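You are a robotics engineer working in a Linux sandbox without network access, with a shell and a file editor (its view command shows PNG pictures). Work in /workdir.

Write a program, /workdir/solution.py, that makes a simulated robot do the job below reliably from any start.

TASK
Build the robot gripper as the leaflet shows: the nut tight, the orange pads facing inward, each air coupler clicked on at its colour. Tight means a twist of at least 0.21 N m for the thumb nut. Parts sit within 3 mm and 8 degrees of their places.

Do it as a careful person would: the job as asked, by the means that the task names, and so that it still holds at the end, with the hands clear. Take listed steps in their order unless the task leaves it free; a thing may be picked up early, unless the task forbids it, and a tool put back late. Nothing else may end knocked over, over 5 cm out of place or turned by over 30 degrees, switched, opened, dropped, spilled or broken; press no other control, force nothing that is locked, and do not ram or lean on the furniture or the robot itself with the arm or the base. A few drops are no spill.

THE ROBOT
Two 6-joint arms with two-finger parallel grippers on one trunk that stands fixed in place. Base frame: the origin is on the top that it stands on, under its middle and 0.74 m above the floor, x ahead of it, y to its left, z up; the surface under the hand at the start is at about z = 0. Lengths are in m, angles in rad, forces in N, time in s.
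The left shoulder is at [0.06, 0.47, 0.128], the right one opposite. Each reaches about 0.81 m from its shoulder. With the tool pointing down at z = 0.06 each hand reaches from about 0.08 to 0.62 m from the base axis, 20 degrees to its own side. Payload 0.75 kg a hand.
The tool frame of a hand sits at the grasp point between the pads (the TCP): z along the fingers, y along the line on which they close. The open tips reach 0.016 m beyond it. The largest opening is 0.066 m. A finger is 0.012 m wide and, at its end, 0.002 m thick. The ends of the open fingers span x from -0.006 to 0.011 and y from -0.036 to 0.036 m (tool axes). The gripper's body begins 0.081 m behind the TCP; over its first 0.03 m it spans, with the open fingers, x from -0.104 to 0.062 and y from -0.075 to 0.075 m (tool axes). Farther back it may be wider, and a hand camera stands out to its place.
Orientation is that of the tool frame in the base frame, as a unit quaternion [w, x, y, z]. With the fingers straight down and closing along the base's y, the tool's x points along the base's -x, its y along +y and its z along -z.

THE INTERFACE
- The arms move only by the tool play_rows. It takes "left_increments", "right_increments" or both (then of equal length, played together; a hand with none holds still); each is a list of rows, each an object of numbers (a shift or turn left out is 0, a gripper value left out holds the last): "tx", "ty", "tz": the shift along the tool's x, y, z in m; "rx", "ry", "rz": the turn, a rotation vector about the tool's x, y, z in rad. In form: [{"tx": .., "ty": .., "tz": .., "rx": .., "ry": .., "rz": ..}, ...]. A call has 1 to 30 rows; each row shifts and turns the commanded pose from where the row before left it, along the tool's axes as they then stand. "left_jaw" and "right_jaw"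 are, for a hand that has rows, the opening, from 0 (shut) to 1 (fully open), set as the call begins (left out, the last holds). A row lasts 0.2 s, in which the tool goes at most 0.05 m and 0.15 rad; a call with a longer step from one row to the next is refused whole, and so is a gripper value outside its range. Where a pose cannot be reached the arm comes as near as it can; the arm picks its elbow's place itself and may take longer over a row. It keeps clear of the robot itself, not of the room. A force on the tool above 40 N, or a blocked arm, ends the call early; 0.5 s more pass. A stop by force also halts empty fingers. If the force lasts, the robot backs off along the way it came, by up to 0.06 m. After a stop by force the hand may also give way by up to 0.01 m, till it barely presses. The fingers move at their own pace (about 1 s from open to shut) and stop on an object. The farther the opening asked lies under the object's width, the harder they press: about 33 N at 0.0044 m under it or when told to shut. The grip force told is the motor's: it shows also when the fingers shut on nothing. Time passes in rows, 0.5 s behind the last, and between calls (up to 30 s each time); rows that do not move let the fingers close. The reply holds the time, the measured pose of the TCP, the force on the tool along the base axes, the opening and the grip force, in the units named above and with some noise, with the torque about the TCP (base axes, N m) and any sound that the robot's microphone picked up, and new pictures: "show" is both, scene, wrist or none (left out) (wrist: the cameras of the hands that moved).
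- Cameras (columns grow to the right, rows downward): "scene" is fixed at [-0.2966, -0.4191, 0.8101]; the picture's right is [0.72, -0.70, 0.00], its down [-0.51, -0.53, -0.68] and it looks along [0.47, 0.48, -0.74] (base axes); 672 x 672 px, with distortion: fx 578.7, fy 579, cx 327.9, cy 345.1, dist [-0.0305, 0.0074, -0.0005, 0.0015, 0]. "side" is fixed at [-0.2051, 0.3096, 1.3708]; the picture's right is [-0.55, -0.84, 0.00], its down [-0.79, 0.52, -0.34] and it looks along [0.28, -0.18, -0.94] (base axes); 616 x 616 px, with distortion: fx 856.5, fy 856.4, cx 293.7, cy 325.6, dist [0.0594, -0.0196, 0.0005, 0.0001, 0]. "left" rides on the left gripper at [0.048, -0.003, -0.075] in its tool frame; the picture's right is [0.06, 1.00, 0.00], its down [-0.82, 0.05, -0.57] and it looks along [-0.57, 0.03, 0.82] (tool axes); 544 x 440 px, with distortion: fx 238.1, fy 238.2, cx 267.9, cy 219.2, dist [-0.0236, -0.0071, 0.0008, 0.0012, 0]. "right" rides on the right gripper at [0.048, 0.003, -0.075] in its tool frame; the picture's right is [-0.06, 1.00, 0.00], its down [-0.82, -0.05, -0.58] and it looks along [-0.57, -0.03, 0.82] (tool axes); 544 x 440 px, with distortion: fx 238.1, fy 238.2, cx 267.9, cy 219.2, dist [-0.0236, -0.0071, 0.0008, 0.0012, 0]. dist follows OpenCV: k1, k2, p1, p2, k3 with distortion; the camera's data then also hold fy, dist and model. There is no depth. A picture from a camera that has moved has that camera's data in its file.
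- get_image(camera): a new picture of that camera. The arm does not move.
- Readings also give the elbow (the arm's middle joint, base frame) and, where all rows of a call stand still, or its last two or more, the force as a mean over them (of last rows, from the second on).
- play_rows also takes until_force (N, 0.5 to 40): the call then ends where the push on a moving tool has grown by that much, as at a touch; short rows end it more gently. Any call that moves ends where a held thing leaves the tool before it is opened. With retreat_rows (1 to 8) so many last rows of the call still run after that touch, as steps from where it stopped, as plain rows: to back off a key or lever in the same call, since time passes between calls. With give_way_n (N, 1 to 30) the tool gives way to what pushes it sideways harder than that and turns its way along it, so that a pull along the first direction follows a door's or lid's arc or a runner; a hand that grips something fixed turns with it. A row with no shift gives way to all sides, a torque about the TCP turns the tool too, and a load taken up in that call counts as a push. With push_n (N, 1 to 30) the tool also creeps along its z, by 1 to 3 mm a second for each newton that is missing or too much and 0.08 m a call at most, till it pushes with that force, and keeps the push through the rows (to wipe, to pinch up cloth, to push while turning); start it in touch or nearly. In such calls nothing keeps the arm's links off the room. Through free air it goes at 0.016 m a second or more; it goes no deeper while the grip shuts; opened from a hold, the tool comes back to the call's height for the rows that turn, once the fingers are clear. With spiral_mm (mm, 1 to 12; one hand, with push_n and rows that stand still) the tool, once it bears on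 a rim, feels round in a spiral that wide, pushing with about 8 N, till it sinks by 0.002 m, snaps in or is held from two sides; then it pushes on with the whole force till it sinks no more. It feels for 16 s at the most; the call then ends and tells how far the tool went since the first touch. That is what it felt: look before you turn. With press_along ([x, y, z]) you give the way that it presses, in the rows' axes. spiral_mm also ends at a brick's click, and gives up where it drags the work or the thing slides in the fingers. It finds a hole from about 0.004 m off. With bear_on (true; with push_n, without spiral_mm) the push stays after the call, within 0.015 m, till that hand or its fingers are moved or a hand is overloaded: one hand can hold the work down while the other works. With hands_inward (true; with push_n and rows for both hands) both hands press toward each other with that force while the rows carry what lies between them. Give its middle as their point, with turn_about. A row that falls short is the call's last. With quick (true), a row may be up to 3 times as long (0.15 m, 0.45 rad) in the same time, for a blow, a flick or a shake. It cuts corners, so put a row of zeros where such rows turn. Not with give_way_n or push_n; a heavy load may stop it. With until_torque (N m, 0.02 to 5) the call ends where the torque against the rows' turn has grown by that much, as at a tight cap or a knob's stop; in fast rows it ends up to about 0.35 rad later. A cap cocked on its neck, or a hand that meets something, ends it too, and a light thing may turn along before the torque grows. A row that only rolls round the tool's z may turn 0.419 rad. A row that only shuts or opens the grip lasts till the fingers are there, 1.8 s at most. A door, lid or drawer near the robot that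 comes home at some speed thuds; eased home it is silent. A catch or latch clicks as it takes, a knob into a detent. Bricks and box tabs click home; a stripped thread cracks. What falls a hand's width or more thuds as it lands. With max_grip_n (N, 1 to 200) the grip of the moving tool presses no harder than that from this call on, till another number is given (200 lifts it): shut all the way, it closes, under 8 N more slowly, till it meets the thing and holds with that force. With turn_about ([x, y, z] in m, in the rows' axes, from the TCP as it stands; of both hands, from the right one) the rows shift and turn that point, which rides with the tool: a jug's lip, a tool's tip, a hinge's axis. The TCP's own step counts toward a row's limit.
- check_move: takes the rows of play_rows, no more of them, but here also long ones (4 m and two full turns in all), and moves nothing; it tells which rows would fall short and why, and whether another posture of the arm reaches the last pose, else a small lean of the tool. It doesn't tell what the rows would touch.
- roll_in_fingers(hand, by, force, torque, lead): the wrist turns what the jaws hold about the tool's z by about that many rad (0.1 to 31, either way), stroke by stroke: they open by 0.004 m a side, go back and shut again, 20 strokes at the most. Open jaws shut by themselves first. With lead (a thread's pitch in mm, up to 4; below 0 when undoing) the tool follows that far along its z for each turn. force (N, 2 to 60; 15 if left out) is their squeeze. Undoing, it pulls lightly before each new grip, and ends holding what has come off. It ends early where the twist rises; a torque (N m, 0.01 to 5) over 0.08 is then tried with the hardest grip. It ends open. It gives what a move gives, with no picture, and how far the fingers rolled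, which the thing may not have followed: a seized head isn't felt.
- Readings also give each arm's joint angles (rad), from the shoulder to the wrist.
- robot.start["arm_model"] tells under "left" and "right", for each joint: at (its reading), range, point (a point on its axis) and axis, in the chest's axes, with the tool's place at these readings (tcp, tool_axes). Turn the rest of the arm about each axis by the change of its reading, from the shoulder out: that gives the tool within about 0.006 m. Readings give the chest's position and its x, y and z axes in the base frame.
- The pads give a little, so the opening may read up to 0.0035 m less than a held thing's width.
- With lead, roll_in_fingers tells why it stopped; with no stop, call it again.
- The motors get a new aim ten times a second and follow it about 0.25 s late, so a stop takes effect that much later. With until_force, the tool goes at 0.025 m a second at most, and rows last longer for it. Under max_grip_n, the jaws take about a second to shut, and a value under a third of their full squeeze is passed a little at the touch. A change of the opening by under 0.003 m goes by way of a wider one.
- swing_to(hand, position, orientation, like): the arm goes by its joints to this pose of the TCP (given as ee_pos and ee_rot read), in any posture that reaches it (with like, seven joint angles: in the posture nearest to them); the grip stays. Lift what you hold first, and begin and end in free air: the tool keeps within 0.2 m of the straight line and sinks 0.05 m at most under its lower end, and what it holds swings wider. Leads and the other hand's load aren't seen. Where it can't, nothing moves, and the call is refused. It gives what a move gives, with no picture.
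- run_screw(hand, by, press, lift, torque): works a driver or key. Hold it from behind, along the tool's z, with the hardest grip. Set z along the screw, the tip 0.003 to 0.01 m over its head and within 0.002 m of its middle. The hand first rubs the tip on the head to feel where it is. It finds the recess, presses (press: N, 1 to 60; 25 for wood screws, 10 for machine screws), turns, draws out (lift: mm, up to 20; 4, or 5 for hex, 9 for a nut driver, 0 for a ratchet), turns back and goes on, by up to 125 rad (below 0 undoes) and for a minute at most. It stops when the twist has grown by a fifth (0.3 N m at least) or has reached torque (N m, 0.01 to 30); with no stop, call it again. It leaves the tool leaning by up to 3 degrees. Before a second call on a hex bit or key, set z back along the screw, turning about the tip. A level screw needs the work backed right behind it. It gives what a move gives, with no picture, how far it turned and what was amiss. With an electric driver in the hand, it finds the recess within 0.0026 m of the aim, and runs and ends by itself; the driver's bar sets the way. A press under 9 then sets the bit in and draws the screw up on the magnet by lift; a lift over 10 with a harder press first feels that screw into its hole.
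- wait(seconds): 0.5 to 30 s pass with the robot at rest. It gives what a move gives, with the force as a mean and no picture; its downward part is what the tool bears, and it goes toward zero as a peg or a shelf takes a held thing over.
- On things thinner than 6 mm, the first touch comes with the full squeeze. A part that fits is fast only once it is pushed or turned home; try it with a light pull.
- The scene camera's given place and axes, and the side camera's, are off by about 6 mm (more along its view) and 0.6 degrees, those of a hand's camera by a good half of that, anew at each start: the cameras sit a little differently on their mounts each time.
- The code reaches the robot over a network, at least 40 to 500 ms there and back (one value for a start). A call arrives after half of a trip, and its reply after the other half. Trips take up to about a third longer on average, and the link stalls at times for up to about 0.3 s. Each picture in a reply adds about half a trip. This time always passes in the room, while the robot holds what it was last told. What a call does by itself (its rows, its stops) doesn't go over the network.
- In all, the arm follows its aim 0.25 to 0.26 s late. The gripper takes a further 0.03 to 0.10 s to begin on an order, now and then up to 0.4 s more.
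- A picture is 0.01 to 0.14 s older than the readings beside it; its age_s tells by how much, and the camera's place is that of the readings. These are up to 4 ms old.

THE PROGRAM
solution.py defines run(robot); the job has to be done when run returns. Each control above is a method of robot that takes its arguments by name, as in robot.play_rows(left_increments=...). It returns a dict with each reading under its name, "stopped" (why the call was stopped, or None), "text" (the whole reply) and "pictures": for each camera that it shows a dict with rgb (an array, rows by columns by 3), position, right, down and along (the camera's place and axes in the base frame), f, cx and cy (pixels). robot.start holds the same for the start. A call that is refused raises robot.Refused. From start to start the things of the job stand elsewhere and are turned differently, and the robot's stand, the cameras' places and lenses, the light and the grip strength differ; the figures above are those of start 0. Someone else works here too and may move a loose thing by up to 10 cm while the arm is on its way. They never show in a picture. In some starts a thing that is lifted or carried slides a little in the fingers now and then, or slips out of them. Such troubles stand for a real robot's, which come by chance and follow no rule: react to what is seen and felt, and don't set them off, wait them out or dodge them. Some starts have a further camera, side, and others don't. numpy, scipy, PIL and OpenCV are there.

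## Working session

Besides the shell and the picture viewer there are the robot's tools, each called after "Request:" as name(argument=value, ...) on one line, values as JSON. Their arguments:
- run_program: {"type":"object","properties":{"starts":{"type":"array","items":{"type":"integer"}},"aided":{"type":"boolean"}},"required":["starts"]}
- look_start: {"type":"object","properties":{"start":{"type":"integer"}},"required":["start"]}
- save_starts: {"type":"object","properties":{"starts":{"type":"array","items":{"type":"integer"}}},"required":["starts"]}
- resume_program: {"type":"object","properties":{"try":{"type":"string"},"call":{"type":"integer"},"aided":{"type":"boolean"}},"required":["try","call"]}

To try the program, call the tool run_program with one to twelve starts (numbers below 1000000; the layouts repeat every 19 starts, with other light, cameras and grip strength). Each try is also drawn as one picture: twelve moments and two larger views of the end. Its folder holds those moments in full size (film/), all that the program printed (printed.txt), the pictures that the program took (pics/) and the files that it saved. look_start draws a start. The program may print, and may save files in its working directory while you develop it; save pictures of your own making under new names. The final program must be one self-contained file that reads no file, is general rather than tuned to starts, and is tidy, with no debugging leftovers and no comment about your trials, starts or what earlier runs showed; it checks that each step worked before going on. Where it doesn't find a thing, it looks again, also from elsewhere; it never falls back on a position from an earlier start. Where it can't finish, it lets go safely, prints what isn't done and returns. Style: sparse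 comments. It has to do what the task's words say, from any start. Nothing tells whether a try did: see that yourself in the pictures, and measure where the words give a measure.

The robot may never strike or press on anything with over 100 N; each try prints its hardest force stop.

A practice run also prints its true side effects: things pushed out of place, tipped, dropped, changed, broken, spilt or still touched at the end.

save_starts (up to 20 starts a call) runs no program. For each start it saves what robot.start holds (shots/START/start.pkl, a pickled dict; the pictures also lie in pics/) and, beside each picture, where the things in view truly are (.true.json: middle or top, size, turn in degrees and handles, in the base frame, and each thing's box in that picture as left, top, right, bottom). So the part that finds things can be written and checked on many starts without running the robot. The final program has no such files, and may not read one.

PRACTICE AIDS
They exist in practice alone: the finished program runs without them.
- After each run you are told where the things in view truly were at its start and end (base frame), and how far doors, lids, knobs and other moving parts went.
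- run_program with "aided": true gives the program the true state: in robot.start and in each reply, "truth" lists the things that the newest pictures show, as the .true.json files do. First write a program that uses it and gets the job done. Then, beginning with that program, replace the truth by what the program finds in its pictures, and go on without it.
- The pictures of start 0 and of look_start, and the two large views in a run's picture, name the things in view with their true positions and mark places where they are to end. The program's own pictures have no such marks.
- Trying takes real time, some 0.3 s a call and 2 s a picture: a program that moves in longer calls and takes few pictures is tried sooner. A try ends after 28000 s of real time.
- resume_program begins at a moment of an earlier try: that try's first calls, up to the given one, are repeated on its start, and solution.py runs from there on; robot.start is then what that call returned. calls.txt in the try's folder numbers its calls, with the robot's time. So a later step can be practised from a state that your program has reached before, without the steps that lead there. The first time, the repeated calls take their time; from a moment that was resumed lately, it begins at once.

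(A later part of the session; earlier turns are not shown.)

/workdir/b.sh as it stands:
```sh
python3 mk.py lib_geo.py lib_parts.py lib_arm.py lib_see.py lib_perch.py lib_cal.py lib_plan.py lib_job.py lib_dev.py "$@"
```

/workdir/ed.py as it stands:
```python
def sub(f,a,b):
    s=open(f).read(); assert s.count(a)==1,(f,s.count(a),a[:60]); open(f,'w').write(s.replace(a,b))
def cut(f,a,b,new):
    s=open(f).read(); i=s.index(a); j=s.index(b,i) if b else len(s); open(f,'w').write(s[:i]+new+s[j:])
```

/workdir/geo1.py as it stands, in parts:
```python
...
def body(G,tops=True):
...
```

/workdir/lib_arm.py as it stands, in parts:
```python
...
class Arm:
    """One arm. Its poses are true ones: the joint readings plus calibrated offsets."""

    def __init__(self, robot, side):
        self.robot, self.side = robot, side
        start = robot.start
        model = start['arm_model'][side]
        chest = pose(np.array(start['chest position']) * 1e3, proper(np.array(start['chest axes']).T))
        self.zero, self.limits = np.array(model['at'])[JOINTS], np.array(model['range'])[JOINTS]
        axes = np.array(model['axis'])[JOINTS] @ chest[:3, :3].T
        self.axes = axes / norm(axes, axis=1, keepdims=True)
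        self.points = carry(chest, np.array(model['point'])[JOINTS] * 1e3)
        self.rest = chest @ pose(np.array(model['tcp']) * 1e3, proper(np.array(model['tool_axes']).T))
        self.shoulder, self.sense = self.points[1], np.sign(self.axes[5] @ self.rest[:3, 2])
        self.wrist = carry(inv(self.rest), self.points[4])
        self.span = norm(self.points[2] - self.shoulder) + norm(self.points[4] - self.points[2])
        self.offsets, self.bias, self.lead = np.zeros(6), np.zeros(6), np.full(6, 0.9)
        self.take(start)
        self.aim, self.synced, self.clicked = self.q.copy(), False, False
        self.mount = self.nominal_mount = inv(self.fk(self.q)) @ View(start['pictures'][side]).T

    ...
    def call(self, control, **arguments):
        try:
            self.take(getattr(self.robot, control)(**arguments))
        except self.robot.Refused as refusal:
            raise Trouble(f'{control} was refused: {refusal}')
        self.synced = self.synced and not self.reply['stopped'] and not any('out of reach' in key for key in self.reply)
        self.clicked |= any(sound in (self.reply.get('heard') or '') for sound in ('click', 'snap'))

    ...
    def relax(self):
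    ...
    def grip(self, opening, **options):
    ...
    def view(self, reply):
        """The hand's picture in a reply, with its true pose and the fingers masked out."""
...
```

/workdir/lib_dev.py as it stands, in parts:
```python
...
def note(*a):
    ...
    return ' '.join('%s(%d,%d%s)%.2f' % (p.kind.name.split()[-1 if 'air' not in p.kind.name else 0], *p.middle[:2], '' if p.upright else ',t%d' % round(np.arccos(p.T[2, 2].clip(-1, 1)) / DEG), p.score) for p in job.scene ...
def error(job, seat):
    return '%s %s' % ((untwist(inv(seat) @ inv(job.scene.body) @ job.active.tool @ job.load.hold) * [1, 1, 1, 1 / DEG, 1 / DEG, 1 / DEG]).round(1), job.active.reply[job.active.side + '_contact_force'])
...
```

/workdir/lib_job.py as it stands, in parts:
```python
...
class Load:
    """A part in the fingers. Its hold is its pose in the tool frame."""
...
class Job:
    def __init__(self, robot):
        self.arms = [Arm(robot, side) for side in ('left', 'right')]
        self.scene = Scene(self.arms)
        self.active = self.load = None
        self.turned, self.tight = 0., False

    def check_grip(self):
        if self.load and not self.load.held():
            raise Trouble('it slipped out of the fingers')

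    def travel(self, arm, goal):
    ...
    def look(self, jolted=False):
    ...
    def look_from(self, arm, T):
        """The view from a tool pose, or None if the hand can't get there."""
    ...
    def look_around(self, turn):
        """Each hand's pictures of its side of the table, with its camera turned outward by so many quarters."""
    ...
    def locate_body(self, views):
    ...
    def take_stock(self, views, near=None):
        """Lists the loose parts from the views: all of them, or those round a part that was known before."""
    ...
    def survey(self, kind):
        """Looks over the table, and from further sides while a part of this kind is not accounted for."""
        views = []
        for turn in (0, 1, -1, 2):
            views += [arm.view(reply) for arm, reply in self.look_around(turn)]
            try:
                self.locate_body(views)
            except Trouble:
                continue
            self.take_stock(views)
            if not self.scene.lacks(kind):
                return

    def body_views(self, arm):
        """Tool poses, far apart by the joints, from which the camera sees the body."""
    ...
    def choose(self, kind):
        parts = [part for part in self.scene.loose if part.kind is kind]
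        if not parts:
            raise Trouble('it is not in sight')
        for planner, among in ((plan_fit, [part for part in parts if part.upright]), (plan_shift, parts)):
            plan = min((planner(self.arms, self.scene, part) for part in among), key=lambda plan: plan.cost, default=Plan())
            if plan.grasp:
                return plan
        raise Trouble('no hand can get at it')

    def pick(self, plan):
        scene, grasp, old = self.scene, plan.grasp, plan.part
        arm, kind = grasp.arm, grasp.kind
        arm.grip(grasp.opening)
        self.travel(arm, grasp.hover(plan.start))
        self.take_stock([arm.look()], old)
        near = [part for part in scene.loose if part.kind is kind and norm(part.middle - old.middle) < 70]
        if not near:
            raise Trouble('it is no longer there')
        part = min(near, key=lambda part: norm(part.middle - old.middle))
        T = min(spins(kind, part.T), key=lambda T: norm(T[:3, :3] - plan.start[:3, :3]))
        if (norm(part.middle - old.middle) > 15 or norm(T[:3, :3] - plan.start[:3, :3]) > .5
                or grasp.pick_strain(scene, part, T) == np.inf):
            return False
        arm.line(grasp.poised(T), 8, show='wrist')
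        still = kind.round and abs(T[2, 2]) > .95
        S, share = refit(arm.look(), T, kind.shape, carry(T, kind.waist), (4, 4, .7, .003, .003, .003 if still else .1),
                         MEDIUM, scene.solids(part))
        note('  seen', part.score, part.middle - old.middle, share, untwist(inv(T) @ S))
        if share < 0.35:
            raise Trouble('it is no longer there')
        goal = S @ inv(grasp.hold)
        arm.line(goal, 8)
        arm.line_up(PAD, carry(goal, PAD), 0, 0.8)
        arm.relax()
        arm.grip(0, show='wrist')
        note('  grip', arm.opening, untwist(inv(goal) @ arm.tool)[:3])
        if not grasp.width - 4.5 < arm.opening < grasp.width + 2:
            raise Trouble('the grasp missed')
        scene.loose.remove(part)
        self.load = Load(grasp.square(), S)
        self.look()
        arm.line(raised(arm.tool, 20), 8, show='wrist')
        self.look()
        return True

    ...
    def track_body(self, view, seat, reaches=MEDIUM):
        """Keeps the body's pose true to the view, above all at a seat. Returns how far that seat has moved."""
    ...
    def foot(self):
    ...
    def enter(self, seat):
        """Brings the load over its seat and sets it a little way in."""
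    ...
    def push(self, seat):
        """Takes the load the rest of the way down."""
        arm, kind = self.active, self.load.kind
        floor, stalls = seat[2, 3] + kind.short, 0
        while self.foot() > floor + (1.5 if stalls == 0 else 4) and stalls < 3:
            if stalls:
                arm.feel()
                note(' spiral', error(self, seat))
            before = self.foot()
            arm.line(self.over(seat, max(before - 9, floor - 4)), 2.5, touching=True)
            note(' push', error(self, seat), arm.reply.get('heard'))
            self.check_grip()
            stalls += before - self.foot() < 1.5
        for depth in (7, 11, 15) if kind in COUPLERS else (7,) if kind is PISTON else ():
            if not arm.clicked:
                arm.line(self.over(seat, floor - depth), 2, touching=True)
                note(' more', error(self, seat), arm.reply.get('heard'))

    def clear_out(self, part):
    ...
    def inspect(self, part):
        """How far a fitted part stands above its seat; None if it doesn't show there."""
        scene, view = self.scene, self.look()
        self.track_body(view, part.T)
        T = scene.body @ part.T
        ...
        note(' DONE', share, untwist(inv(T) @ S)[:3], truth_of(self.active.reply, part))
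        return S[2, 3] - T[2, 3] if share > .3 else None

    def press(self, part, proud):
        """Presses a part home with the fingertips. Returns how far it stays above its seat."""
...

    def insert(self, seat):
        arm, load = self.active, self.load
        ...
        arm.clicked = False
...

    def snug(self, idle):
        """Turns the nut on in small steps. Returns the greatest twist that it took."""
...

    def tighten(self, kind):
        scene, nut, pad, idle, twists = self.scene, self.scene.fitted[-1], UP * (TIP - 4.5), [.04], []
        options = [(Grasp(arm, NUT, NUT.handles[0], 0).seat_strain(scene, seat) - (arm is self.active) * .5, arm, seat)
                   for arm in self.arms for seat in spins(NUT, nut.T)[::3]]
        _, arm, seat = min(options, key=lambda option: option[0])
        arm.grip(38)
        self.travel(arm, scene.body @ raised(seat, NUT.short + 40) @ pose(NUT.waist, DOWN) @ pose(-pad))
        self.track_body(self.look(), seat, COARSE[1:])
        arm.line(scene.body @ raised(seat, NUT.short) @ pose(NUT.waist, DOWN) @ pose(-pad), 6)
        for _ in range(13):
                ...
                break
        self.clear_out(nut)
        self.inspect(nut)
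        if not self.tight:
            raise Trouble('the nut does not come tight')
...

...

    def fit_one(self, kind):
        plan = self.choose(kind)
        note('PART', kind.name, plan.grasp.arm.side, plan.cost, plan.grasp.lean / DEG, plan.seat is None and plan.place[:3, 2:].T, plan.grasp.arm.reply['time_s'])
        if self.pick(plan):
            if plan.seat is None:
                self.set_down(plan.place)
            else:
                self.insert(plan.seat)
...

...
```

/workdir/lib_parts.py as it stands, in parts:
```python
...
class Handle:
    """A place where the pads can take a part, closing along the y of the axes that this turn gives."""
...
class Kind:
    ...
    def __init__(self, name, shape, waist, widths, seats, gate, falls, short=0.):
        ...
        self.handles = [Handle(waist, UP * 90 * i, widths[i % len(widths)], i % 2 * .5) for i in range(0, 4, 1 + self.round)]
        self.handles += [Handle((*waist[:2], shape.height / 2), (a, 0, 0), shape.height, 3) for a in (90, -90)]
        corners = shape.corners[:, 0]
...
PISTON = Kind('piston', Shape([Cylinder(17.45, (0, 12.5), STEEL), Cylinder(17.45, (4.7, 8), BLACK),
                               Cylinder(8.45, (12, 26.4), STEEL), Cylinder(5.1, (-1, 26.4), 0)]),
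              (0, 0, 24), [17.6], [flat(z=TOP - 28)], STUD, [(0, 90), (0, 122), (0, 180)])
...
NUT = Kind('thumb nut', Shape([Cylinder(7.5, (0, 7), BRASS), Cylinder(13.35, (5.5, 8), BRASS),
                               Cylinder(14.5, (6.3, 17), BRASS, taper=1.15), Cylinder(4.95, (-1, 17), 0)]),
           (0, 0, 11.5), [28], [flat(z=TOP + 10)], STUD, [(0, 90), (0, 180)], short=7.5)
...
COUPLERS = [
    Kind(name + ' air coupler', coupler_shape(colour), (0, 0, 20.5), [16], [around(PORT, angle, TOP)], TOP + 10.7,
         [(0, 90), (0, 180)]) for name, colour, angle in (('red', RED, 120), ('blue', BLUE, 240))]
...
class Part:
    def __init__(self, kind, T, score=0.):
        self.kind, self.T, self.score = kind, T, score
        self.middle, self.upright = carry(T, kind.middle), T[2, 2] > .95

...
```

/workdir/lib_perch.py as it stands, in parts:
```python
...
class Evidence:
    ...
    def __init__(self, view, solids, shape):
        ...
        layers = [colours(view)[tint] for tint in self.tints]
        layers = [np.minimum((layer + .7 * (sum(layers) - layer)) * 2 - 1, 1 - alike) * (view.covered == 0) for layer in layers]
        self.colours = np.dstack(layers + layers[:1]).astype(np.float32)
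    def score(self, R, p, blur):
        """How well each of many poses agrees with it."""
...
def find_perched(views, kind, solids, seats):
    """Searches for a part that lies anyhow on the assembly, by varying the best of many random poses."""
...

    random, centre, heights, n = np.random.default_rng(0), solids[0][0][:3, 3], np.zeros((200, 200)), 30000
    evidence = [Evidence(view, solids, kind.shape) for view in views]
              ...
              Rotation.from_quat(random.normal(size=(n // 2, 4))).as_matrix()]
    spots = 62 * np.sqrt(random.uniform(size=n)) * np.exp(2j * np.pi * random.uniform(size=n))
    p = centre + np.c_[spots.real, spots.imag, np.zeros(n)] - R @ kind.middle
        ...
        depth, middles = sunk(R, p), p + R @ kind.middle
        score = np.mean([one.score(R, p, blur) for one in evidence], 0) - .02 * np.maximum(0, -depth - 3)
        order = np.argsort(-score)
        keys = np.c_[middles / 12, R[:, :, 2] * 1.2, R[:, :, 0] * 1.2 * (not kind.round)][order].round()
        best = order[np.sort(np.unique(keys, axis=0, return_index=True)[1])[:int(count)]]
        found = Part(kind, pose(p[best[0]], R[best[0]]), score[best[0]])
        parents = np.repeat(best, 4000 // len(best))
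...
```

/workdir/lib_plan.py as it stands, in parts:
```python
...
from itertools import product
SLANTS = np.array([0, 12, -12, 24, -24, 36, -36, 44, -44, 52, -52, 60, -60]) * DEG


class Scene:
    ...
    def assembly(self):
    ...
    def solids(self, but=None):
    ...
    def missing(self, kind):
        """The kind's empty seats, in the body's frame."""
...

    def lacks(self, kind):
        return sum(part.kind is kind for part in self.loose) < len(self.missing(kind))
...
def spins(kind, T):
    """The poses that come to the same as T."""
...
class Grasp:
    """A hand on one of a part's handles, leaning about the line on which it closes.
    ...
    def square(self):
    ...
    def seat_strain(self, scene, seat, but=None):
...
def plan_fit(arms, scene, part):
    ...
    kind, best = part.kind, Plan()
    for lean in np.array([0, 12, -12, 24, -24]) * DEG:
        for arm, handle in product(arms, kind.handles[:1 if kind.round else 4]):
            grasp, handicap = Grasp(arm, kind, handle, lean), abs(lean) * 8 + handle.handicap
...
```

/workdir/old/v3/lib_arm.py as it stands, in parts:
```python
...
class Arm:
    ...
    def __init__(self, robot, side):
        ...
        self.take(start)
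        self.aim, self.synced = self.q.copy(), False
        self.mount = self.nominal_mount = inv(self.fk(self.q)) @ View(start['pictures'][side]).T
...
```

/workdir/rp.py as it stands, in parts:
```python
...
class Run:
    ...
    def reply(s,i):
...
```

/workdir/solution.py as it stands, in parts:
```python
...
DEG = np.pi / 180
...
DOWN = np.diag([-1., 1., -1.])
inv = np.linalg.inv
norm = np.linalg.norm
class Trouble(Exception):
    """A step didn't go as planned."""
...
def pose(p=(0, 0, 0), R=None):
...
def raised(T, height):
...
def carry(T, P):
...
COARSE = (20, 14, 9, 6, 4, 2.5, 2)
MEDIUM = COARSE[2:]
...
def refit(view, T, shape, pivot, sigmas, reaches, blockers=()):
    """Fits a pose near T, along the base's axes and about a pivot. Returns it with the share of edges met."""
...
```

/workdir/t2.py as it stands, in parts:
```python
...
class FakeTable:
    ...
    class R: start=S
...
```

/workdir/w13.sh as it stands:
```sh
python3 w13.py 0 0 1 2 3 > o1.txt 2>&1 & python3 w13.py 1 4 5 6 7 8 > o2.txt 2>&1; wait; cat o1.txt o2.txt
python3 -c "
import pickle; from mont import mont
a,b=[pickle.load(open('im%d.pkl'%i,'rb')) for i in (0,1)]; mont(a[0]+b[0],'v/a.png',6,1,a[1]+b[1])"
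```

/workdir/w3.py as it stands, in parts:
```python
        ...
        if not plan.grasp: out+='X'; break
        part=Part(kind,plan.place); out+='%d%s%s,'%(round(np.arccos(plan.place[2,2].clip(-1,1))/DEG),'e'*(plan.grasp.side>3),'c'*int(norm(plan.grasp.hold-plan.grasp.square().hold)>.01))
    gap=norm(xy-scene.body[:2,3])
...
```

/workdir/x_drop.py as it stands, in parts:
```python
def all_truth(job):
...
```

```bash
cd /workdir; cat w13.py; grep -l UNSURE runs/01[0-9]*/notes.txt; grep -c DOUBT runs/01[345]*/notes.txt | grep -v ':0'; grep -h -A3 DOUBT runs/01[35]*/notes.txt | cut -c1-200 | head -40; sed -i 's/plan.grasp.side>3/plan.grasp.handle.handicap>2/' w3.py; sh b.sh; (python3 t2.py 0 1 2 3 4 5 6 7 8 > o1.txt 2>&1 & python3 t2.py 9 10 11 12 13 14 15 16 17 18 > o2.txt 2>&1; wait); cat o1.txt o2.txt | cut -c1-200
```

```text
from rp import *
from u13 import mk
from dev import mont,dots
import time
def centre(k,T):
    P=k.shape.corners[:,0]; return carry(T,(P.min(0)+P.max(0))/2)
ims=[];lab=[]; D=pickle.load(open('perch.pkl','rb'))
for j in map(int,sys.argv[2:]):
    run,name,fitted,body,t,V=D[j]; k=KINDS[name]; V=list(map(mk,V)); n=len(V); V=V[:4]
    sc=Scene([]); sc.body=body; sc.fitted=[Part(KINDS[a],T) for a,T in fitted]
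    T,share=refit(V[0],body,BODY,carry(body,UP*TOP),(15,15,1,.003,.003,.1),COARSE,sc.assembly()[1:]); sc.body=levelled(T,UP*TOP)
    t0=time.process_time(); p=find_perched(V,k,sc.assembly(),[sc.body@S for S in sc.missing(k)])
    c=np.array(t['centre'])*1e3
    print(j,name,n,'body %.2f'%share,'score %.2f'%p.score,'err',(centre(k,p.T)-c).round(1),'tilt %d/%d yaw %d/%d'%(np.arccos(p.T[2,2].clip(-1,1))/DEG,t['tilt'],yaw_of(p.T)/DEG,t['yaw']),'%.0fs'%(time.process_time()-t0),flush=True)
    for v in V[:1]+V[2:3]:
        im=cv2.resize(v.img.astype(np.uint8)[...,::-1],None,fx=2,fy=2); dots(im,v.project(carry(inv(v.T)@p.T,visible(v,inv(v.T)@p.T,k.shape,[])[:,0])),2,r=14)
        u,w=v.project(carry(inv(v.T),c))*2; ims.append(cv2.getRectSubPix(im,(280,280),(float(u),float(w)))); lab.append(str(j))
pickle.dump((ims,lab),open('im%s.pkl'%sys.argv[1],'wb'))
runs/012_start14/notes.txt
runs/013_start15/notes.txt
runs/013_start18/notes.txt
runs/013_start7/notes.txt
runs/013_start1/notes.txt:1
runs/013_start13/notes.txt:1
runs/013_start15/notes.txt:3
runs/013_start16/notes.txt:1
runs/013_start18/notes.txt:2
runs/013_start2/notes.txt:1
runs/013_start4/notes.txt:1
runs/013_start7/notes.txt:2
runs/013_start8/notes.txt:2
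runs/013_start9/notes.txt:1
runs/014_start19/notes.txt:1
runs/014_start20/notes.txt:2
runs/014_start21/notes.txt:2
runs/014_start22/notes.txt:1
runs/014_start23/notes.txt:2
runs/014_start28/notes.txt:1
runs/014_start29/notes.txt:1
runs/014_start30/notes.txt:1
runs/015_start31/notes.txt:1
runs/015_start32/notes.txt:4
runs/015_start34/notes.txt:3
runs/015_start35/notes.txt:1
runs/015_start38/notes.txt:2
runs/015_start40/notes.txt:2
runs/015_start41/notes.txt:2
runs/015_start42/notes.txt:2
250 DOUBT 0.85 4.45 False
253  press [ 0.54 -0.79  0.8 ] None
255   body 0.86 [-0.02 -0.3   0.58]
255  DONE 0.75 [-1.   -1.13  5.01] T(r 36.0 a 179 foot 38 yaw 180 tilt 0) B[ 231.  -23. -179.]
--
195 DOUBT 0.46 4.41 False
202  press [0.83 0.03 0.58] None
204   body 0.83 [-0.39 -0.33  0.19]
204  DONE 0.74 [-0.92  0.75  4.17] T(r 36.2 a 299 foot 38 yaw 300 tilt 0) B[181. -66.  10.]
--
96 DOUBT 2.01 -0.95 False
100  press [-0.5  -0.61  2.42] None
102 UNSURE piston
102 PART bronze ring left 5.34 24.00 False 172.20
--
282 DOUBT 0.77 4.79 False
287  press [ 0.29 -0.26  0.78] None
289   body 0.82 [ 0.18 -0.    0.44]
289  DONE 0.66 [-1.13 -0.64  5.51] T(r 36.0 a 181 foot 38 yaw 181 tilt 0) B[ 219. -109.  179.]
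--
438 DOUBT 0.59 12.36 False
443  press [0.1  0.69 0.36] None
445   body 0.84 [0.11 0.07 0.08]
445  DONE 0.64 [-0.4  -0.68  2.6 ] T(r 36.7 a 300 foot 38 yaw 301 tilt 0) B[ 218. -108.  179.]
--
173 DOUBT 3.40 4.78 False
178  press [ 0.98 -0.13  0.95] None
180   body 0.77 [ 0.1   0.08 -0.19]
180  DONE 0.78 [-0.15  0.74  4.71] T(r 36.1 a 61 foot 38 yaw 60 tilt 0) B[206. -27. -58.]
--
100 DOUBT 2.05 -1.06 False
110  press [ 1.48 -1.15  2.03] None
112 UNSURE piston
112 PART bronze ring left 3.03 0.00 False 220.50
--
352 DOUBT 0.33 4.72 False
358  press [0.66 1.29 0.88] None
360   body 0.87 [-0.13 -0.12  0.29]
360  DONE 0.74 [-0.75  0.9   3.2 ] T(r 36.1 a 300 foot 38 yaw 300 tilt 0) B[234. -21.  14.]
--
0 [(73, 1), (73, 1)] l3.7 l3.0 r0.5 l0.5 r1.5 l1.1 r0.1 l0.0 r0.0 r1.1 r1.5 r1.5 r2.2 3s
1 [(73, 1), (73, 1)] l3.8 l3.0 l1.0 l1.5 l1.8 l1.1 l0.1 r1.0 r1.4 r2.4 r1.4 r4.3/-12 r2.2 3s
2 [(73, 1), (73, 1)] r3.8/12 l3.0 l0.5 r2.5 l3.1 l1.1 l1.3 r0.0 r1.1 r4.0/-12 r3.7/-12 r1.9 r2.2 4s
3 [(73, 1), (73, 1)] l4.2/12 l3.0 r0.9 l1.2 l1.5 l1.1 r0.1 r0.0 r0.0 l1.6 r1.4 r1.4 r2.3 4s
4 [(72, 4), (66, 7)] l3.7 r3.3 l0.5 l1.5 l1.5 l1.1 l0.1 r1.0 l1.8 r2.8/-12 r1.4 r4.9/-12 r2.5 4s
5 [(73, 1), (73, 1)] r3.9/12 l3.0 l0.5 l0.5 l1.3 l3.7/12 l0.1 r0.1 r1.0 l2.8/-12 r4.0/-12 r1.5 l3.0 4s
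6 [(73, 1), (73, 1)] l3.7 l3.0 l0.5 r0.7 l2.3 l1.1 l0.1 r0.7 r1.3 r4.2/-24 r4.3/-12 r1.5 r4.9/-12 4s
7 [(46, 4), (53, 4)] l3.8/12 l3.4 l1.5 l4.5/12 r5.9/12 l1.5 l0.5 r0.0 r0.4 r1.0 r2.1 r1.4 r2.8 4s
8 [(73, 1), (73, 1)] r3.8/12 l4.1/-12 l0.7 l3.9/-12 l6.5/-24 l2.6 l1.7 r0.0 r1.7 l2.0 r1.5 r1.3 r2.2 3s
9 [(73, 1), (73, 1)] l3.7 l3.0 l0.5 l0.5 l0.5 l1.1 l0.1 l0.1 r1.9/12 l2.4/12 r2.6/12 l1.4 r0.2/12->(255,-50) l3.0 5s
10 [(73, 1), (73, 1)] r3.9/12 l3.9/-12 l0.5 l1.2 r1.5 l2.0 l1.1 r0.4 l0.9 r1.1/-24->(280,100) l1.8 r4.3/-12 r1.5 r4.6/-12 4s
11 [(73, 1), (73, 1)] r3.7 l3.0 l0.6 r1.5 l2.5 l1.1 l0.3 r0.0 r0.0 l0.7 r1.4 r1.4 r2.3 4s
12 [(73, 1), (73, 1)] r4.8/-12 l5.0/24 r0.5 l5.5/-24 l0.0->(280,50) r2.3 l4.3/24 l3.4/-12 r0.0 r0.0 r1.4 r1.4 r1.4 r3.3 5s
13 [(73, 1), (73, 1)] l3.8/12 l3.6 l0.5 l1.3 r1.9 r1.1 l0.9 r0.0 r0.0 r1.4 r1.4 r1.5 r2.2 3s
14 [(73, 1), (73, 1)] r4.0/-12 r3.0 l5.4/-12 l0.3/-12->(280,0) r0.6 l2.4/24->(280,0) r1.9 r4.3/24 l4.2/-24 r0.0 r0.1 r1.0 r2.3 r1.3 r3.1 4s
15 [(73, 1), (73, 1)] l5.1/12 l5.2/24 r1.4 l2.5 l6.4/24 l4.2/12 l2.7/12 r0.0 r0.1 r1.7 r1.4 r1.4 r3.8/12 3s
16 [(73, 1), (73, 1)] r3.8/12 l3.3 l0.5 l1.5 l3.3 l1.1 l0.1 r0.0 r0.0 l1.4 r1.4 r1.4 r2.2 3s
17 [(73, 1), (73, 1)] r3.7 r3.5 l0.5 l2.3 l2.6/-12 l1.1 l0.1 r0.0 r0.0 r2.4 r1.5 r1.4 r2.2 3s
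18 [(73, 1), (73, 1)] l3.7 l3.0 l0.5 r1.0 l2.7/-24->(280,100) l2.4 l1.7 l0.1 l0.0 l0.4 r0.6 r1.4 r1.5 r2.2 2s
```

```bash
cd /workdir; python3 - <<'E'
from ed import *
import inspect; print(inspect.signature(sub))
E
python3 - <<'E'
s=open('/workdir/lib_perch.py').read()
s=s.replace("(layer + .7 * (sum(layers) - layer)) * 2 - 1, 1 - alike)","(layer + .3 * (sum(layers) - layer)) * 2 - 1, 1 - .7 * alike)")
s=s.replace("- .02 * np.maximum(0, -depth - 3)\n","- .02 * np.maximum(0, -depth - 3)\n        score -= .004 * np.clip(depth - 2, 0, 15)\n")
open('/workdir/lib_perch.py','w').write(s)
E
sh b.sh; time sh w13.sh
```

```text
(f, a, b)
0 jaw slide 8 body 0.77 score 0.76 err [ 4.6  0.8 -1.2] tilt 2/0 yaw -140/-142 16s
1 gripper finger 8 body 0.70 score 1.28 err [-1.  -0.8 -0.9] tilt 96/97 yaw -80/-89 16s
2 gripper finger 6 body 0.80 score 1.11 err [ 0.2 -1.5 -0.3] tilt 51/52 yaw 13/14 19s
3 gripper finger 4 body 0.74 score 1.25 err [ 4.4 -1.1  0. ] tilt 83/83 yaw 91/92 21s
4 jaw slide 8 body 0.83 score 0.63 err [-4.6 -2.8 -8.8] tilt 161/0 yaw -79/-81 16s
5 piston 8 body 0.75 score 1.05 err [ 0.3 -1.8  1.1] tilt 172/180 yaw -44/169 16s
6 bronze ring 8 body 0.80 score 1.26 err [ 1.2  0.5 -0. ] tilt 3/0 yaw -43/-87 21s
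7 gripper finger 4 body 0.66 score 0.80 err [ 1.5  0.5 -0.4] tilt 0/0 yaw 150/151 19s
8 gripper finger 2 body 0.70 score 1.23 err [5.  0.2 0.9] tilt 25/16 yaw 112/112 13s
real	1m23.216s
user	2m30.430s
sys	0m10.112s
```

View /workdir/v/a.png

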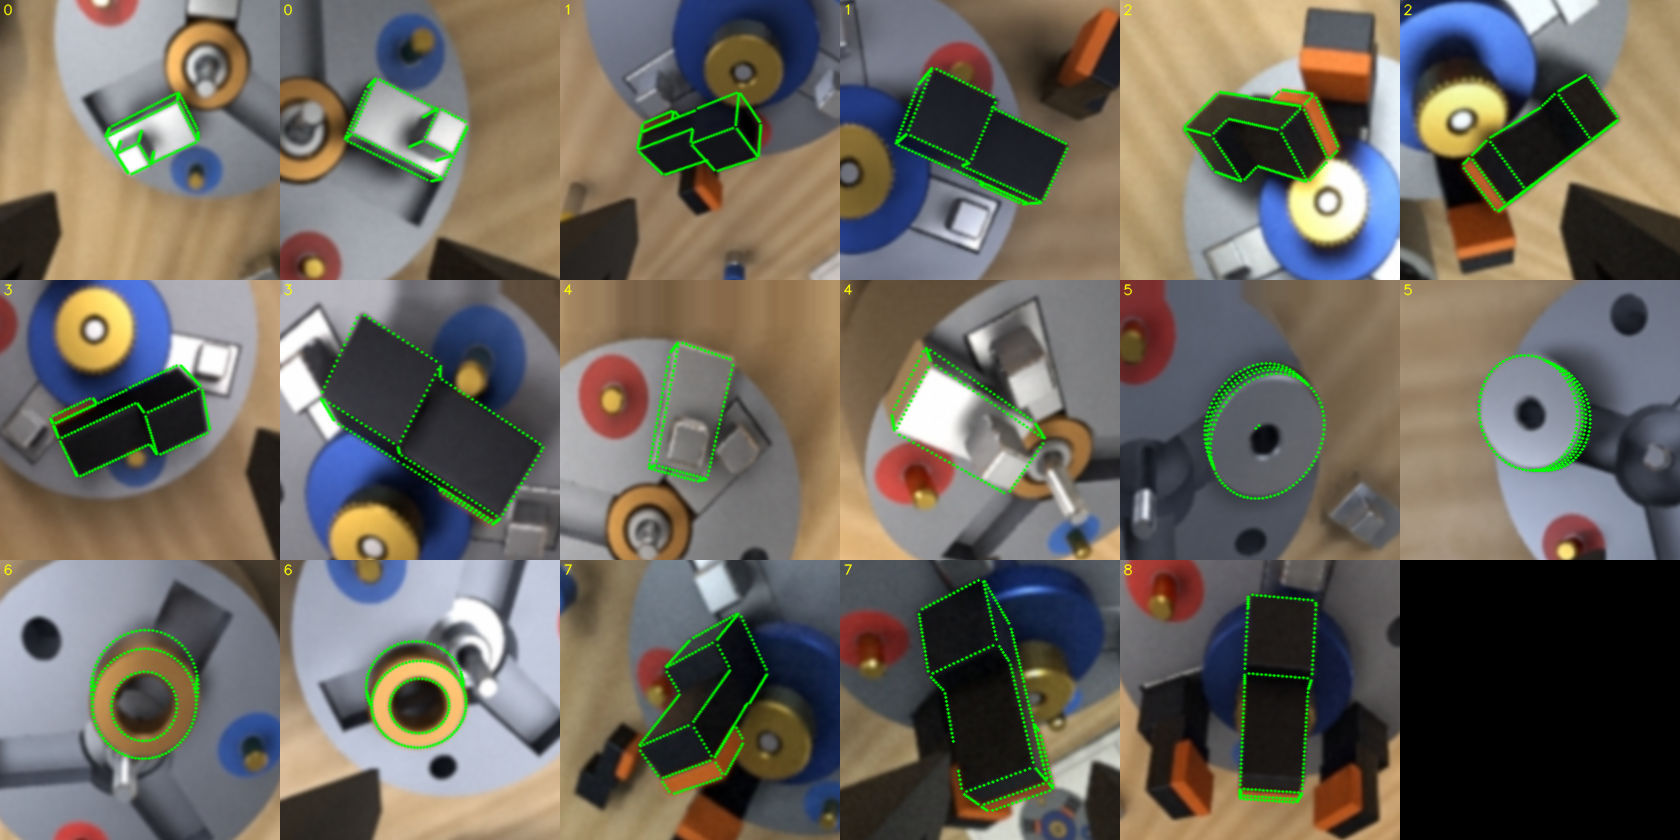

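```bash
cd /workdir; for r in 31 32 33 34; do awk '/PART red air/,/PART blue air/' runs/015_start$r/notes.txt | grep -E ' (push|more|press|DOUBT|DONE)' | cut -c1-130; echo; done; grep -h -B1 ' press' runs/01[45]*/notes.txt | grep -E 'press' | awk '{print}' | cut -c1-60 | tr '\n' ';'; echo; grep -h -B3 'TROUBLE' runs/015*/notes.txt | cut -c1-110 | head -70
```

```text
500  push [-1.1 -0.4  1.3 -0.2  0.5 -0. ] [0.1, 3.1, 2.9] None
501  more [-0.8 -0.2  0.3 -0.3  0.5  0. ] [-2.8, -4.5, 12.5] snap
505  DONE 0.69 [-0.53 -0.13  0.45] T(r 46.5 a 120 foot 50 yaw 333 tilt 0) B[356. -65.  88.]

556  push [-0.3 -0.3  1.3 -0.2 -0.1 -0. ] [0.4, 1.5, 4.3] None
557  more [-0.5 -0.1  0.2 -0.3 -0.2 -0. ] [-0.4, -5.8, 12.6] snap
561  DONE 0.69 [-0.7  -0.14  1.2 ] T(r 47.2 a 119 foot 50 yaw 111 tilt 0) B[181. -68.   7.]

565  push [-0.3 -0.3  2.  -0.1 -0.1 -0.2] [2.8, 1.8, 3.4] None
566  push [-0.5 -0.   0.9 -0.  -0.  -0.3] [-2.0, -1.9, 10.3] snap
570  DONE 0.57 [-0.38  0.19  0.73] T(r 47.3 a 120 foot 50 yaw 95 tilt 0) B[407. -37.  54.]

638  push [-0.8 -0.2  0.2  0.1  0.2 -0.2] [0.3, 0.4, 4.5] snap
642  DONE 0.65 [-0.04  0.03  0.25] T(r 47.0 a 120 foot 50 yaw 271 tilt 0) B[ 239. -101.  179.]

501  press [-0.36  1.3   0.67] None;364  press [0.86 0.02 0.76] None;439  press [ 1.   -0.12  0.34] None;268  press [-0.17  0.11  1.96] None;365  press [ 0.57 -0.32  0.98] None;469  press [0.87 0.64 0.02] None;237  press [ 0.19 -0.79  1.13] None;296  press [-0.   -0.73  0.57] None;732  press [ 1.05 -0.12  1.14] None;451  press [0.64 1.41 0.12] None;541  press [-0.79 -0.39  0.21] None;250  press [0.12 0.29 0.77] None;100  press [-0.1  -0.28  1.87] None;163  press [ 0.52 -0.26  1.06] None;196  press [-0.47 -0.52  0.82] None;257  press [ 0.15 -0.27  0.86] None;99  press [ 0.54 -1.17  2.6 ] None;165  press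 [-0.2   0.92  0.61] None;815  press [-0.55  1.19  1.6 ] None;167  press [-0.02 -1.4   0.39] None;148  press [ 0.94 -0.34  0.98] None;204  press [0.04 0.51 0.88] None;104  press [-0.31  0.07  2.45] None;163  press [ 0.42 -0.58  1.14] None;112  press [1.44 0.09 2.58] None;172  press [-0.06  0.63 -0.26] None;231  press [-0.83 -1.2   0.22] None;512  press [1.18 0.73 1.31] snap;
259 PART round cover right 1.12 0.00 False 414.40
263 STOCK 1 7 cover(347,-54)2.14
264   seen 2.14 [-0.19 -0.24 -0.14] 0.06 [-0.05 -0.78  0.11  0.   -0.    0.  ]
264 TROUBLE it is no longer there None
--
62 sight left 0.82 [-0.27 -0.43  0.35] [-0.34  0.25 -0.04]
62 CAL [0.3518, 0.175, -0.0689, -1.0294, -0.1341, 0.4846, 0.0806, 0.8261, -0.7738, -0.6257, 0.5633, -0.4237, 0
62 calibrated 12 25.26 [407.06 -37.01]
62 TROUBLE preparing the sightings of the body do not agree
--
192  DONE 0.67 [-0.08 -0.45 -0.52] T(r 35.8 a 301 foot 38 yaw 300 tilt 0) B[ 239. -101.  179.]
192 PART jaw slide left 1.37 -54.01 [[  0.   0.   1.] |  [205.  25.   0.]] 316.70
195 STOCK 1 8 
195 TROUBLE it is no longer there None
--
404   grip 19.50 [-0.45 -0.67  0.9 ]
404   held 0.85 px 0.00 [-0.6  1.3 -0.1] t1 19.50
405   held 0.90 px 0.17 [-0.3  1.   0. ] t1 19.50
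406 TROUBLE it slipped out of the fingers None
--
451   grip 19.50 [-0.15 -0.07  0.36]
451   held 0.85 px 0.00 [-0.7 -1.   0.4] t0 19.50
452   held 0.93 px 0.08 [-0.2 -1.1  0.4] t0 19.40
454 TROUBLE the arm was stopped stopped (right hand): the held thing left the tool; the commanded pose is now 
--
650   grip 14.40 [-0.97 -0.21  0.03]
650   held 0.77 px 0.00 [-0.7  1.4  0.6] t0 14.40
651   held 0.73 px 0.04 [-0.6  1.8  1.2] t0 14.40
653 TROUBLE it slipped out of the fingers None
--
500  more [-0.6 -0.1 -0.5 -0.4  0.2 -0.1] [-2.2, -4.0, 10.5] snap
504   body 0.83 [-0.23  0.11 -0.09]
504  DONE 0.75 [-0.45  0.19  0.13] T(r 47.1 a 241 foot 50 yaw 142 tilt 0) B[205. -26. -57.]
504 TROUBLE it is not in sight None
--
70   held 0.43 px 0.00 [-1.6 -0.7 -0.5] t0 15.90
71   held 0.56 px 2.16 [-1.2 -1.1  0.9] t0 15.90
71   slid? 0.58 [ 1.45 -0.11  0.06 -0.04 -8.1  -0.01]
73 TROUBLE the arm was stopped stopped (left hand): the held thing left the tool; the commanded pose is now th
--
284   held 0.58 px 3.08 [ 0.7 -1.3 -0.4] t7 11.20
284   slid? 0.79 [-0.17 -0.12  2.65  0.01 -7.21 -0.39]
284   body 0.79 [ 0.04 -0.84 -0.04]
284 TROUBLE out of reach None
--
338   grip 11.20 [ 0.35  0.55 -0.29]
338   held 0.54 px 0.00 [ 0.2 -0.2  0.1] t0 11.20
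339   held 0.58 px 0.32 [ 0.3 -0.8  0.6] t0 11.20
340 TROUBLE it slipped out of the fingers None
--
381 STOCK 1 9 slide(339,138,t110)1.76
382   seen 1.76 [-0.25 -0.55 -0.14] 0.70 [ 0.28 -0.35 -0.4  -0.03 -0.   -0.01]
385   grip 17.90 [0.39 0.41 0.37]
385 TROUBLE the grasp missed None
--
62 PART piston left 3.73 0.00 False 118.00
66 STOCK 1 12 piston(506,327)2.02
67   seen 2.02 [-1.84 -0.26 -0.03] 0.03 [-0.52 -1.02  0.04 -0.   -0.   -0.  ]
67 TROUBLE it is no longer there None
--
169   seen 1.81 [ 0.63 -0.71  0.32] 0.70 [ 0.03  0.29  0.85 -0.    0.    0.02]
172   grip 11.20 [ 0.28 -0.94 -0.2 ]
172   held 0.61 px 0.00 [0.2 2.6 1.8] t0 11.20
173 TROUBLE it slipped out of the fingers None
--
250   grip 11.20 [-0.15 -0.52 -0.24]
250   held 0.60 px 0.00 [-0.1  2.2 -0.9] t0 11.20
251   held 0.67 px 0.35 [ 0.4  1.5 -0.4] t0 11.20
252 TROUBLE the arm was stopped stopped (left hand): the held thing left the tool; the commanded pose is now t
--
```

```bash
cd /workdir; cp -r lib_*.py /tmp/ ; mkdir -p old/v5; cp lib_*.py old/v5/; python3 - <<'E'
from ed import *
J='lib_job.py'
sub('lib_perch.py',"score -= .004 * np.clip(depth - 2, 0, 15)","score -= .01 * np.clip(depth - 2, 0, 15)")
sub('lib_perch.py',"spots = 62 * np.sqrt","spots = 78 * np.sqrt")
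sub('lib_perch.py',"found = Part(kind, pose(p[best[0]], R[best[0]]), score[best[0]])","found = Part(kind, pose(p[best[0]], R[best[0]]), score[best[0]], perched=True)")
sub('lib_perch.py',"np.zeros((200, 200)), 30000","np.zeros((200, 200)), 40000")
sub('lib_parts.py',"""    def __init__(self, kind, T, score=0.):
        self.kind, self.T, self.score = kind, T, score
""","""    def __init__(self, kind, T, score=0., perched=False):
        self.kind, self.T, self.score, self.perched = kind, T, score, perched
""")
sub('lib_plan.py',"""    def lacks(self, kind):""","""    def seat_under(self, part):
        \"\"\"The empty seat that a loose part has dropped into, if any.\"\"\"
        for seat in self.missing(part.kind):
            T = inv(self.body @ seat) @ part.T
            if (norm(T[:2, 3]) < 3.5 and part.T[2, 3] < part.kind.gate - 3 and T[2, 2] > .98
                    and (part.kind.round or T[0, 0] > .95)):
                return seat
        return None

    def lacks(self, kind):""")
sub(J,"self.active = self.load = None\n","self.active = self.load = self.unchecked = None\n")
sub(J,'''        """Looks over the table, and from further sides while a part of this kind is not accounted for."""
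        views = []
        for turn in (0, 1, -1, 2):
            views += [arm.view(reply) for arm, reply in self.look_around(turn)]
            try:
                self.locate_body(views)
            except Trouble:
                continue
            self.take_stock(views)
            if not self.scene.lacks(kind):
                return
''','''        """Looks over the table; while a part of this kind is not accounted for, at the assembly and from more sides."""
        scene, views, perched = self.scene, [], None
        for turn, enough in ((0, .85), (1, .7), (-1, .6), (2, .5)):
            views += [arm.view(reply) for arm, reply in self.look_around(turn)]
            try:
                self.locate_body(views)
                self.take_stock(views)
                if not scene.lacks(kind):
                    return
                perched = perched or self.search_assembly(kind)
            except Trouble:
                continue
            if perched.score > enough:
                seat = scene.seat_under(perched)
                return scene.loose.append(perched) if seat is None else self.enlist(Part(kind, seat))

    def search_assembly(self, kind):
        scene = self.scene
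        arm = min(self.arms, key=lambda arm: norm(arm.shoulder - scene.body[:3, 3]))
        views = list(filter(None, (self.look_from(arm, raised(T, 25)) for T in self.body_views(arm))))
        if len(views) < 2:
            raise Trouble('the body is not in sight')
        self.track_body(views[0], np.eye(4), COARSE)
        part = find_perched(views, kind, scene.assembly(), [scene.body @ seat for seat in scene.missing(kind)])
        note('PERCHED', kind.name, part.score, part.middle, part.T[2, :3], all_truth(self, kind))
        note('FITTED', len(views), [(p.kind.name, p.T.round(3).tolist()) for p in scene.fitted], scene.body.round(4).tolist())
        return part

    def enlist(self, part):
        self.scene.fitted.append(part)
        self.unchecked = part
''')
sub(J,"""        parts = [part for part in self.scene.loose if part.kind is kind]
        if not parts:""","""        parts = [part for part in self.scene.loose if part.kind is kind]
        parts = [part for part in parts if part.perched] or parts
        if not parts:""")
sub(J,"""        self.take_stock([arm.look()], old)
        near =""","""        if not old.perched:
            self.take_stock([arm.look()], old)
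        near =""")
sub(J,"""        S, share = refit(arm.look(), T, kind.shape, carry(T, kind.waist), (4, 4, .7, .003, .003, .003 if still else .1),
                         MEDIUM, scene.solids(part))
""","""        sigmas = (2, 2, 1, .04, .04, .04) if part.perched else (4, 4, .7, .003, .003, .003 if still else .1)
        S, share = refit(arm.look(), T, kind.shape, carry(T, kind.waist), sigmas, MEDIUM, scene.solids(part))
""")
sub(J,"""        scene.loose.remove(part)
        self.load = Load(grasp.square(), S)
""","""        scene.loose.remove(part)
        self.load, self.sounds[:] = Load(grasp.square(), S), []
""")
sub(J,"""        self.arms = [Arm(robot, side) for side in ('left', 'right')]
""","""        self.sounds = []
        self.arms = [Arm(robot, side, self.sounds) for side in ('left', 'right')]
""")
sub(J,"""    def check_grip(self):""","""    def clicked(self):
        return any('click' in sound or 'snap' in sound for sound in self.sounds)

    def check_grip(self):""")
sub(J,"            if not arm.clicked:\n","            if not self.clicked():\n")
sub('lib_arm.py',"""    def __init__(self, robot, side):
        self.robot, self.side = robot, side
""","""    def __init__(self, robot, side, sounds):
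        self.robot, self.side, self.sounds = robot, side, sounds
""")
sub('lib_arm.py',"self.aim, self.synced, self.clicked = self.q.copy(), False, False","self.aim, self.synced = self.q.copy(), False")
sub('lib_arm.py',"self.clicked |= any(sound in (self.reply.get('heard') or '') for sound in ('click', 'snap'))","self.sounds.append(self.reply.get('heard') or '')")
sub(J,'''"""How far a fitted part stands above its seat; None if it doesn't show there."""''','''"""How far a fitted part stands above its seat; infinite if it doesn't show there."""''')
sub(J,"if share > .3 else None","if share > .3 else np.inf")
s=open(J).read()
a=s.index("    def insert(self, seat):"); b=s.index("    def snug(self")
s=s[:a]+'''    def confirm(self, felt=0.):
        """Makes sure that the newest part is home, and presses it if sight, touch or hearing leave a doubt."""
        def fast():
            return part.kind not in COUPLERS or self.clicked()

        part, home = self.unchecked, True
        seen = self.inspect(part)
        if part.kind is not NUT and not (seen < 3 and felt < 2 and fast()):
            note('DOUBT', felt, seen, self.clicked())
            proud = self.press(part, np.clip(max(seen, felt), 0, 13))
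            home = fast() and (abs(proud) < 3.5 or self.inspect(part) < 3)
        self.unchecked = None
        if not home:
            self.scene.fitted.remove(part)
            raise Trouble('it is not home')

    def insert(self, seat):
        arm, load = self.active, self.load
        self.enter(seat)
        self.push(seat)
        felt = self.foot() - seat[2, 3] - load.kind.short
        arm.relax()
        self.load = None
        self.enlist(Part(load.kind, seat))
        arm.grip(load.width + (3.5 if load.kind is PISTON else 6))
        self.clear_out(self.unchecked)
        self.confirm(felt)

    def go_over(self, part, leans):
        """Brings the handier hand over a fitted part. Returns its seat, turned to suit that hand."""
        def cost(option):
            grasp, seat = option
            return grasp.seat_strain(scene, seat) + abs(grasp.lean) * 8 - (grasp.arm is self.active) * .5

        scene, kind = self.scene, part.kind
        grasps = [Grasp(arm, kind, handle, lean) for arm, handle, lean in product(self.arms, kind.upright_handles, leans)]
        grasp, seat = min(product(grasps, spins(kind, part.T)[::3]), key=cost)
        grasp.arm.grip(grasp.width + 10)
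        self.travel(grasp.arm, scene.body @ raised(seat, kind.short + 40) @ inv(grasp.hold))
        self.track_body(self.look(), seat, COARSE[1:])
        return seat

'''+s[b:]
open(J,'w').write(s)
sub(J,"""        options = [(Grasp(arm, NUT, NUT.handles[0], 0).seat_strain(scene, seat) - (arm is self.active) * .5, arm, seat)
                   for arm in self.arms for seat in spins(NUT, nut.T)[::3]]
        _, arm, seat = min(options, key=lambda option: option[0])
        arm.grip(38)
        self.travel(arm, scene.body @ raised(seat, NUT.short + 40) @ pose(NUT.waist, DOWN) @ pose(-pad))
        self.track_body(self.look(), seat, COARSE[1:])
""","""        seat = self.go_over(nut, [0])
        arm = self.active
""")
sub(J,"""        self.clear_out(nut)
        self.inspect(nut)
""","""        self.clear_out(nut)
        note('NUT', self.inspect(nut))
""")
sub(J,"""    def fit_one(self, kind):
""","""    def fit_one(self, kind):
        if self.unchecked:
            self.go_over(self.unchecked, LEANS)
            self.clear_out(self.unchecked)
            self.confirm()
            return True
""")
sub('lib_plan.py',"    for lean in np.array([0, 12, -12, 24, -24]) * DEG:\n        for arm, handle in product(arms, kind.handles[:1 if kind.round else 4]):","    for lean in LEANS:\n        for arm, handle in product(arms, kind.upright_handles):")
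sub('lib_plan.py',"60, -60]) * DEG\n","60, -60]) * DEG\nLEANS = SLANTS[:5]\n")
sub('lib_parts.py',"        self.handles += [Handle((*waist[:2]","        self.upright_handles = self.handles[:1 if self.round else 4]\n        self.handles += [Handle((*waist[:2]")
s=open('lib_dev.py').read()
s=s.replace("def error(job, seat):","""def all_truth(job, kind):
    return ' '.join('%s(%d,%d,%d y%d t%d)' % (t['name'].split()[-1], *(np.array(t['centre']) * 1e3), t['yaw'], t['tilt']) for t in job.active.reply.get('truth') or [] if t['name'] == kind.name)
def error(job, seat):""")
open('lib_dev.py','w').write(s)
E
sh b.sh; python3 -m pyflakes solution.py 2>/dev/null | head; python3 t2.py 9; sh w13.sh
```

```text
9 [(73, 1), (73, 1)] l3.7 l3.0 l0.5 l0.5 l0.5 l1.1 l0.1 l0.1 r1.9/12 l2.4/12 r2.6/12 l1.4 r0.2/12->(255,-50) l3.0 7s
Traceback (most recent call last):
  File "/workdir/w13.py", line 12, in <module>
    t0=time.process_time(); p=find_perched(V,k,sc.assembly(),[sc.body@S for S in sc.missing(k)])
                              ~~~~~~~~~~~~^^^^^^^^^^^^^^^^^^^^^^^^^^^^^^^^^^^^^^^^^^^^^^^^^^^^^^
  File "<string>", line 995, in find_perched
  File "<string>", line 965, in score
  File "<string>", line 217, in sample
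cv2.error: OpenCV(4.12.0) /io/opencv/modules/imgproc/src/imgwarp.cpp:1713: error: (-215:Assertion failed) dst.cols < SHRT_MAX && dst.rows < SHRT_MAX && src.cols < SHRT_MAX && src.rows < SHRT_MAX in function 'remap'

Traceback (most recent call last):
  File "/workdir/w13.py", line 12, in <module>
    t0=time.process_time(); p=find_perched(V,k,sc.assembly(),[sc.body@S for S in sc.missing(k)])
                              ~~~~~~~~~~~~^^^^^^^^^^^^^^^^^^^^^^^^^^^^^^^^^^^^^^^^^^^^^^^^^^^^^^
  File "<string>", line 995, in find_perched
  File "<string>", line 965, in score
  File "<string>", line 217, in sample
cv2.error: OpenCV(4.12.0) /io/opencv/modules/imgproc/src/imgwarp.cpp:1713: error: (-215:Assertion failed) dst.cols < SHRT_MAX && dst.rows < SHRT_MAX && src.cols < SHRT_MAX && src.rows < SHRT_MAX in function 'remap'
```

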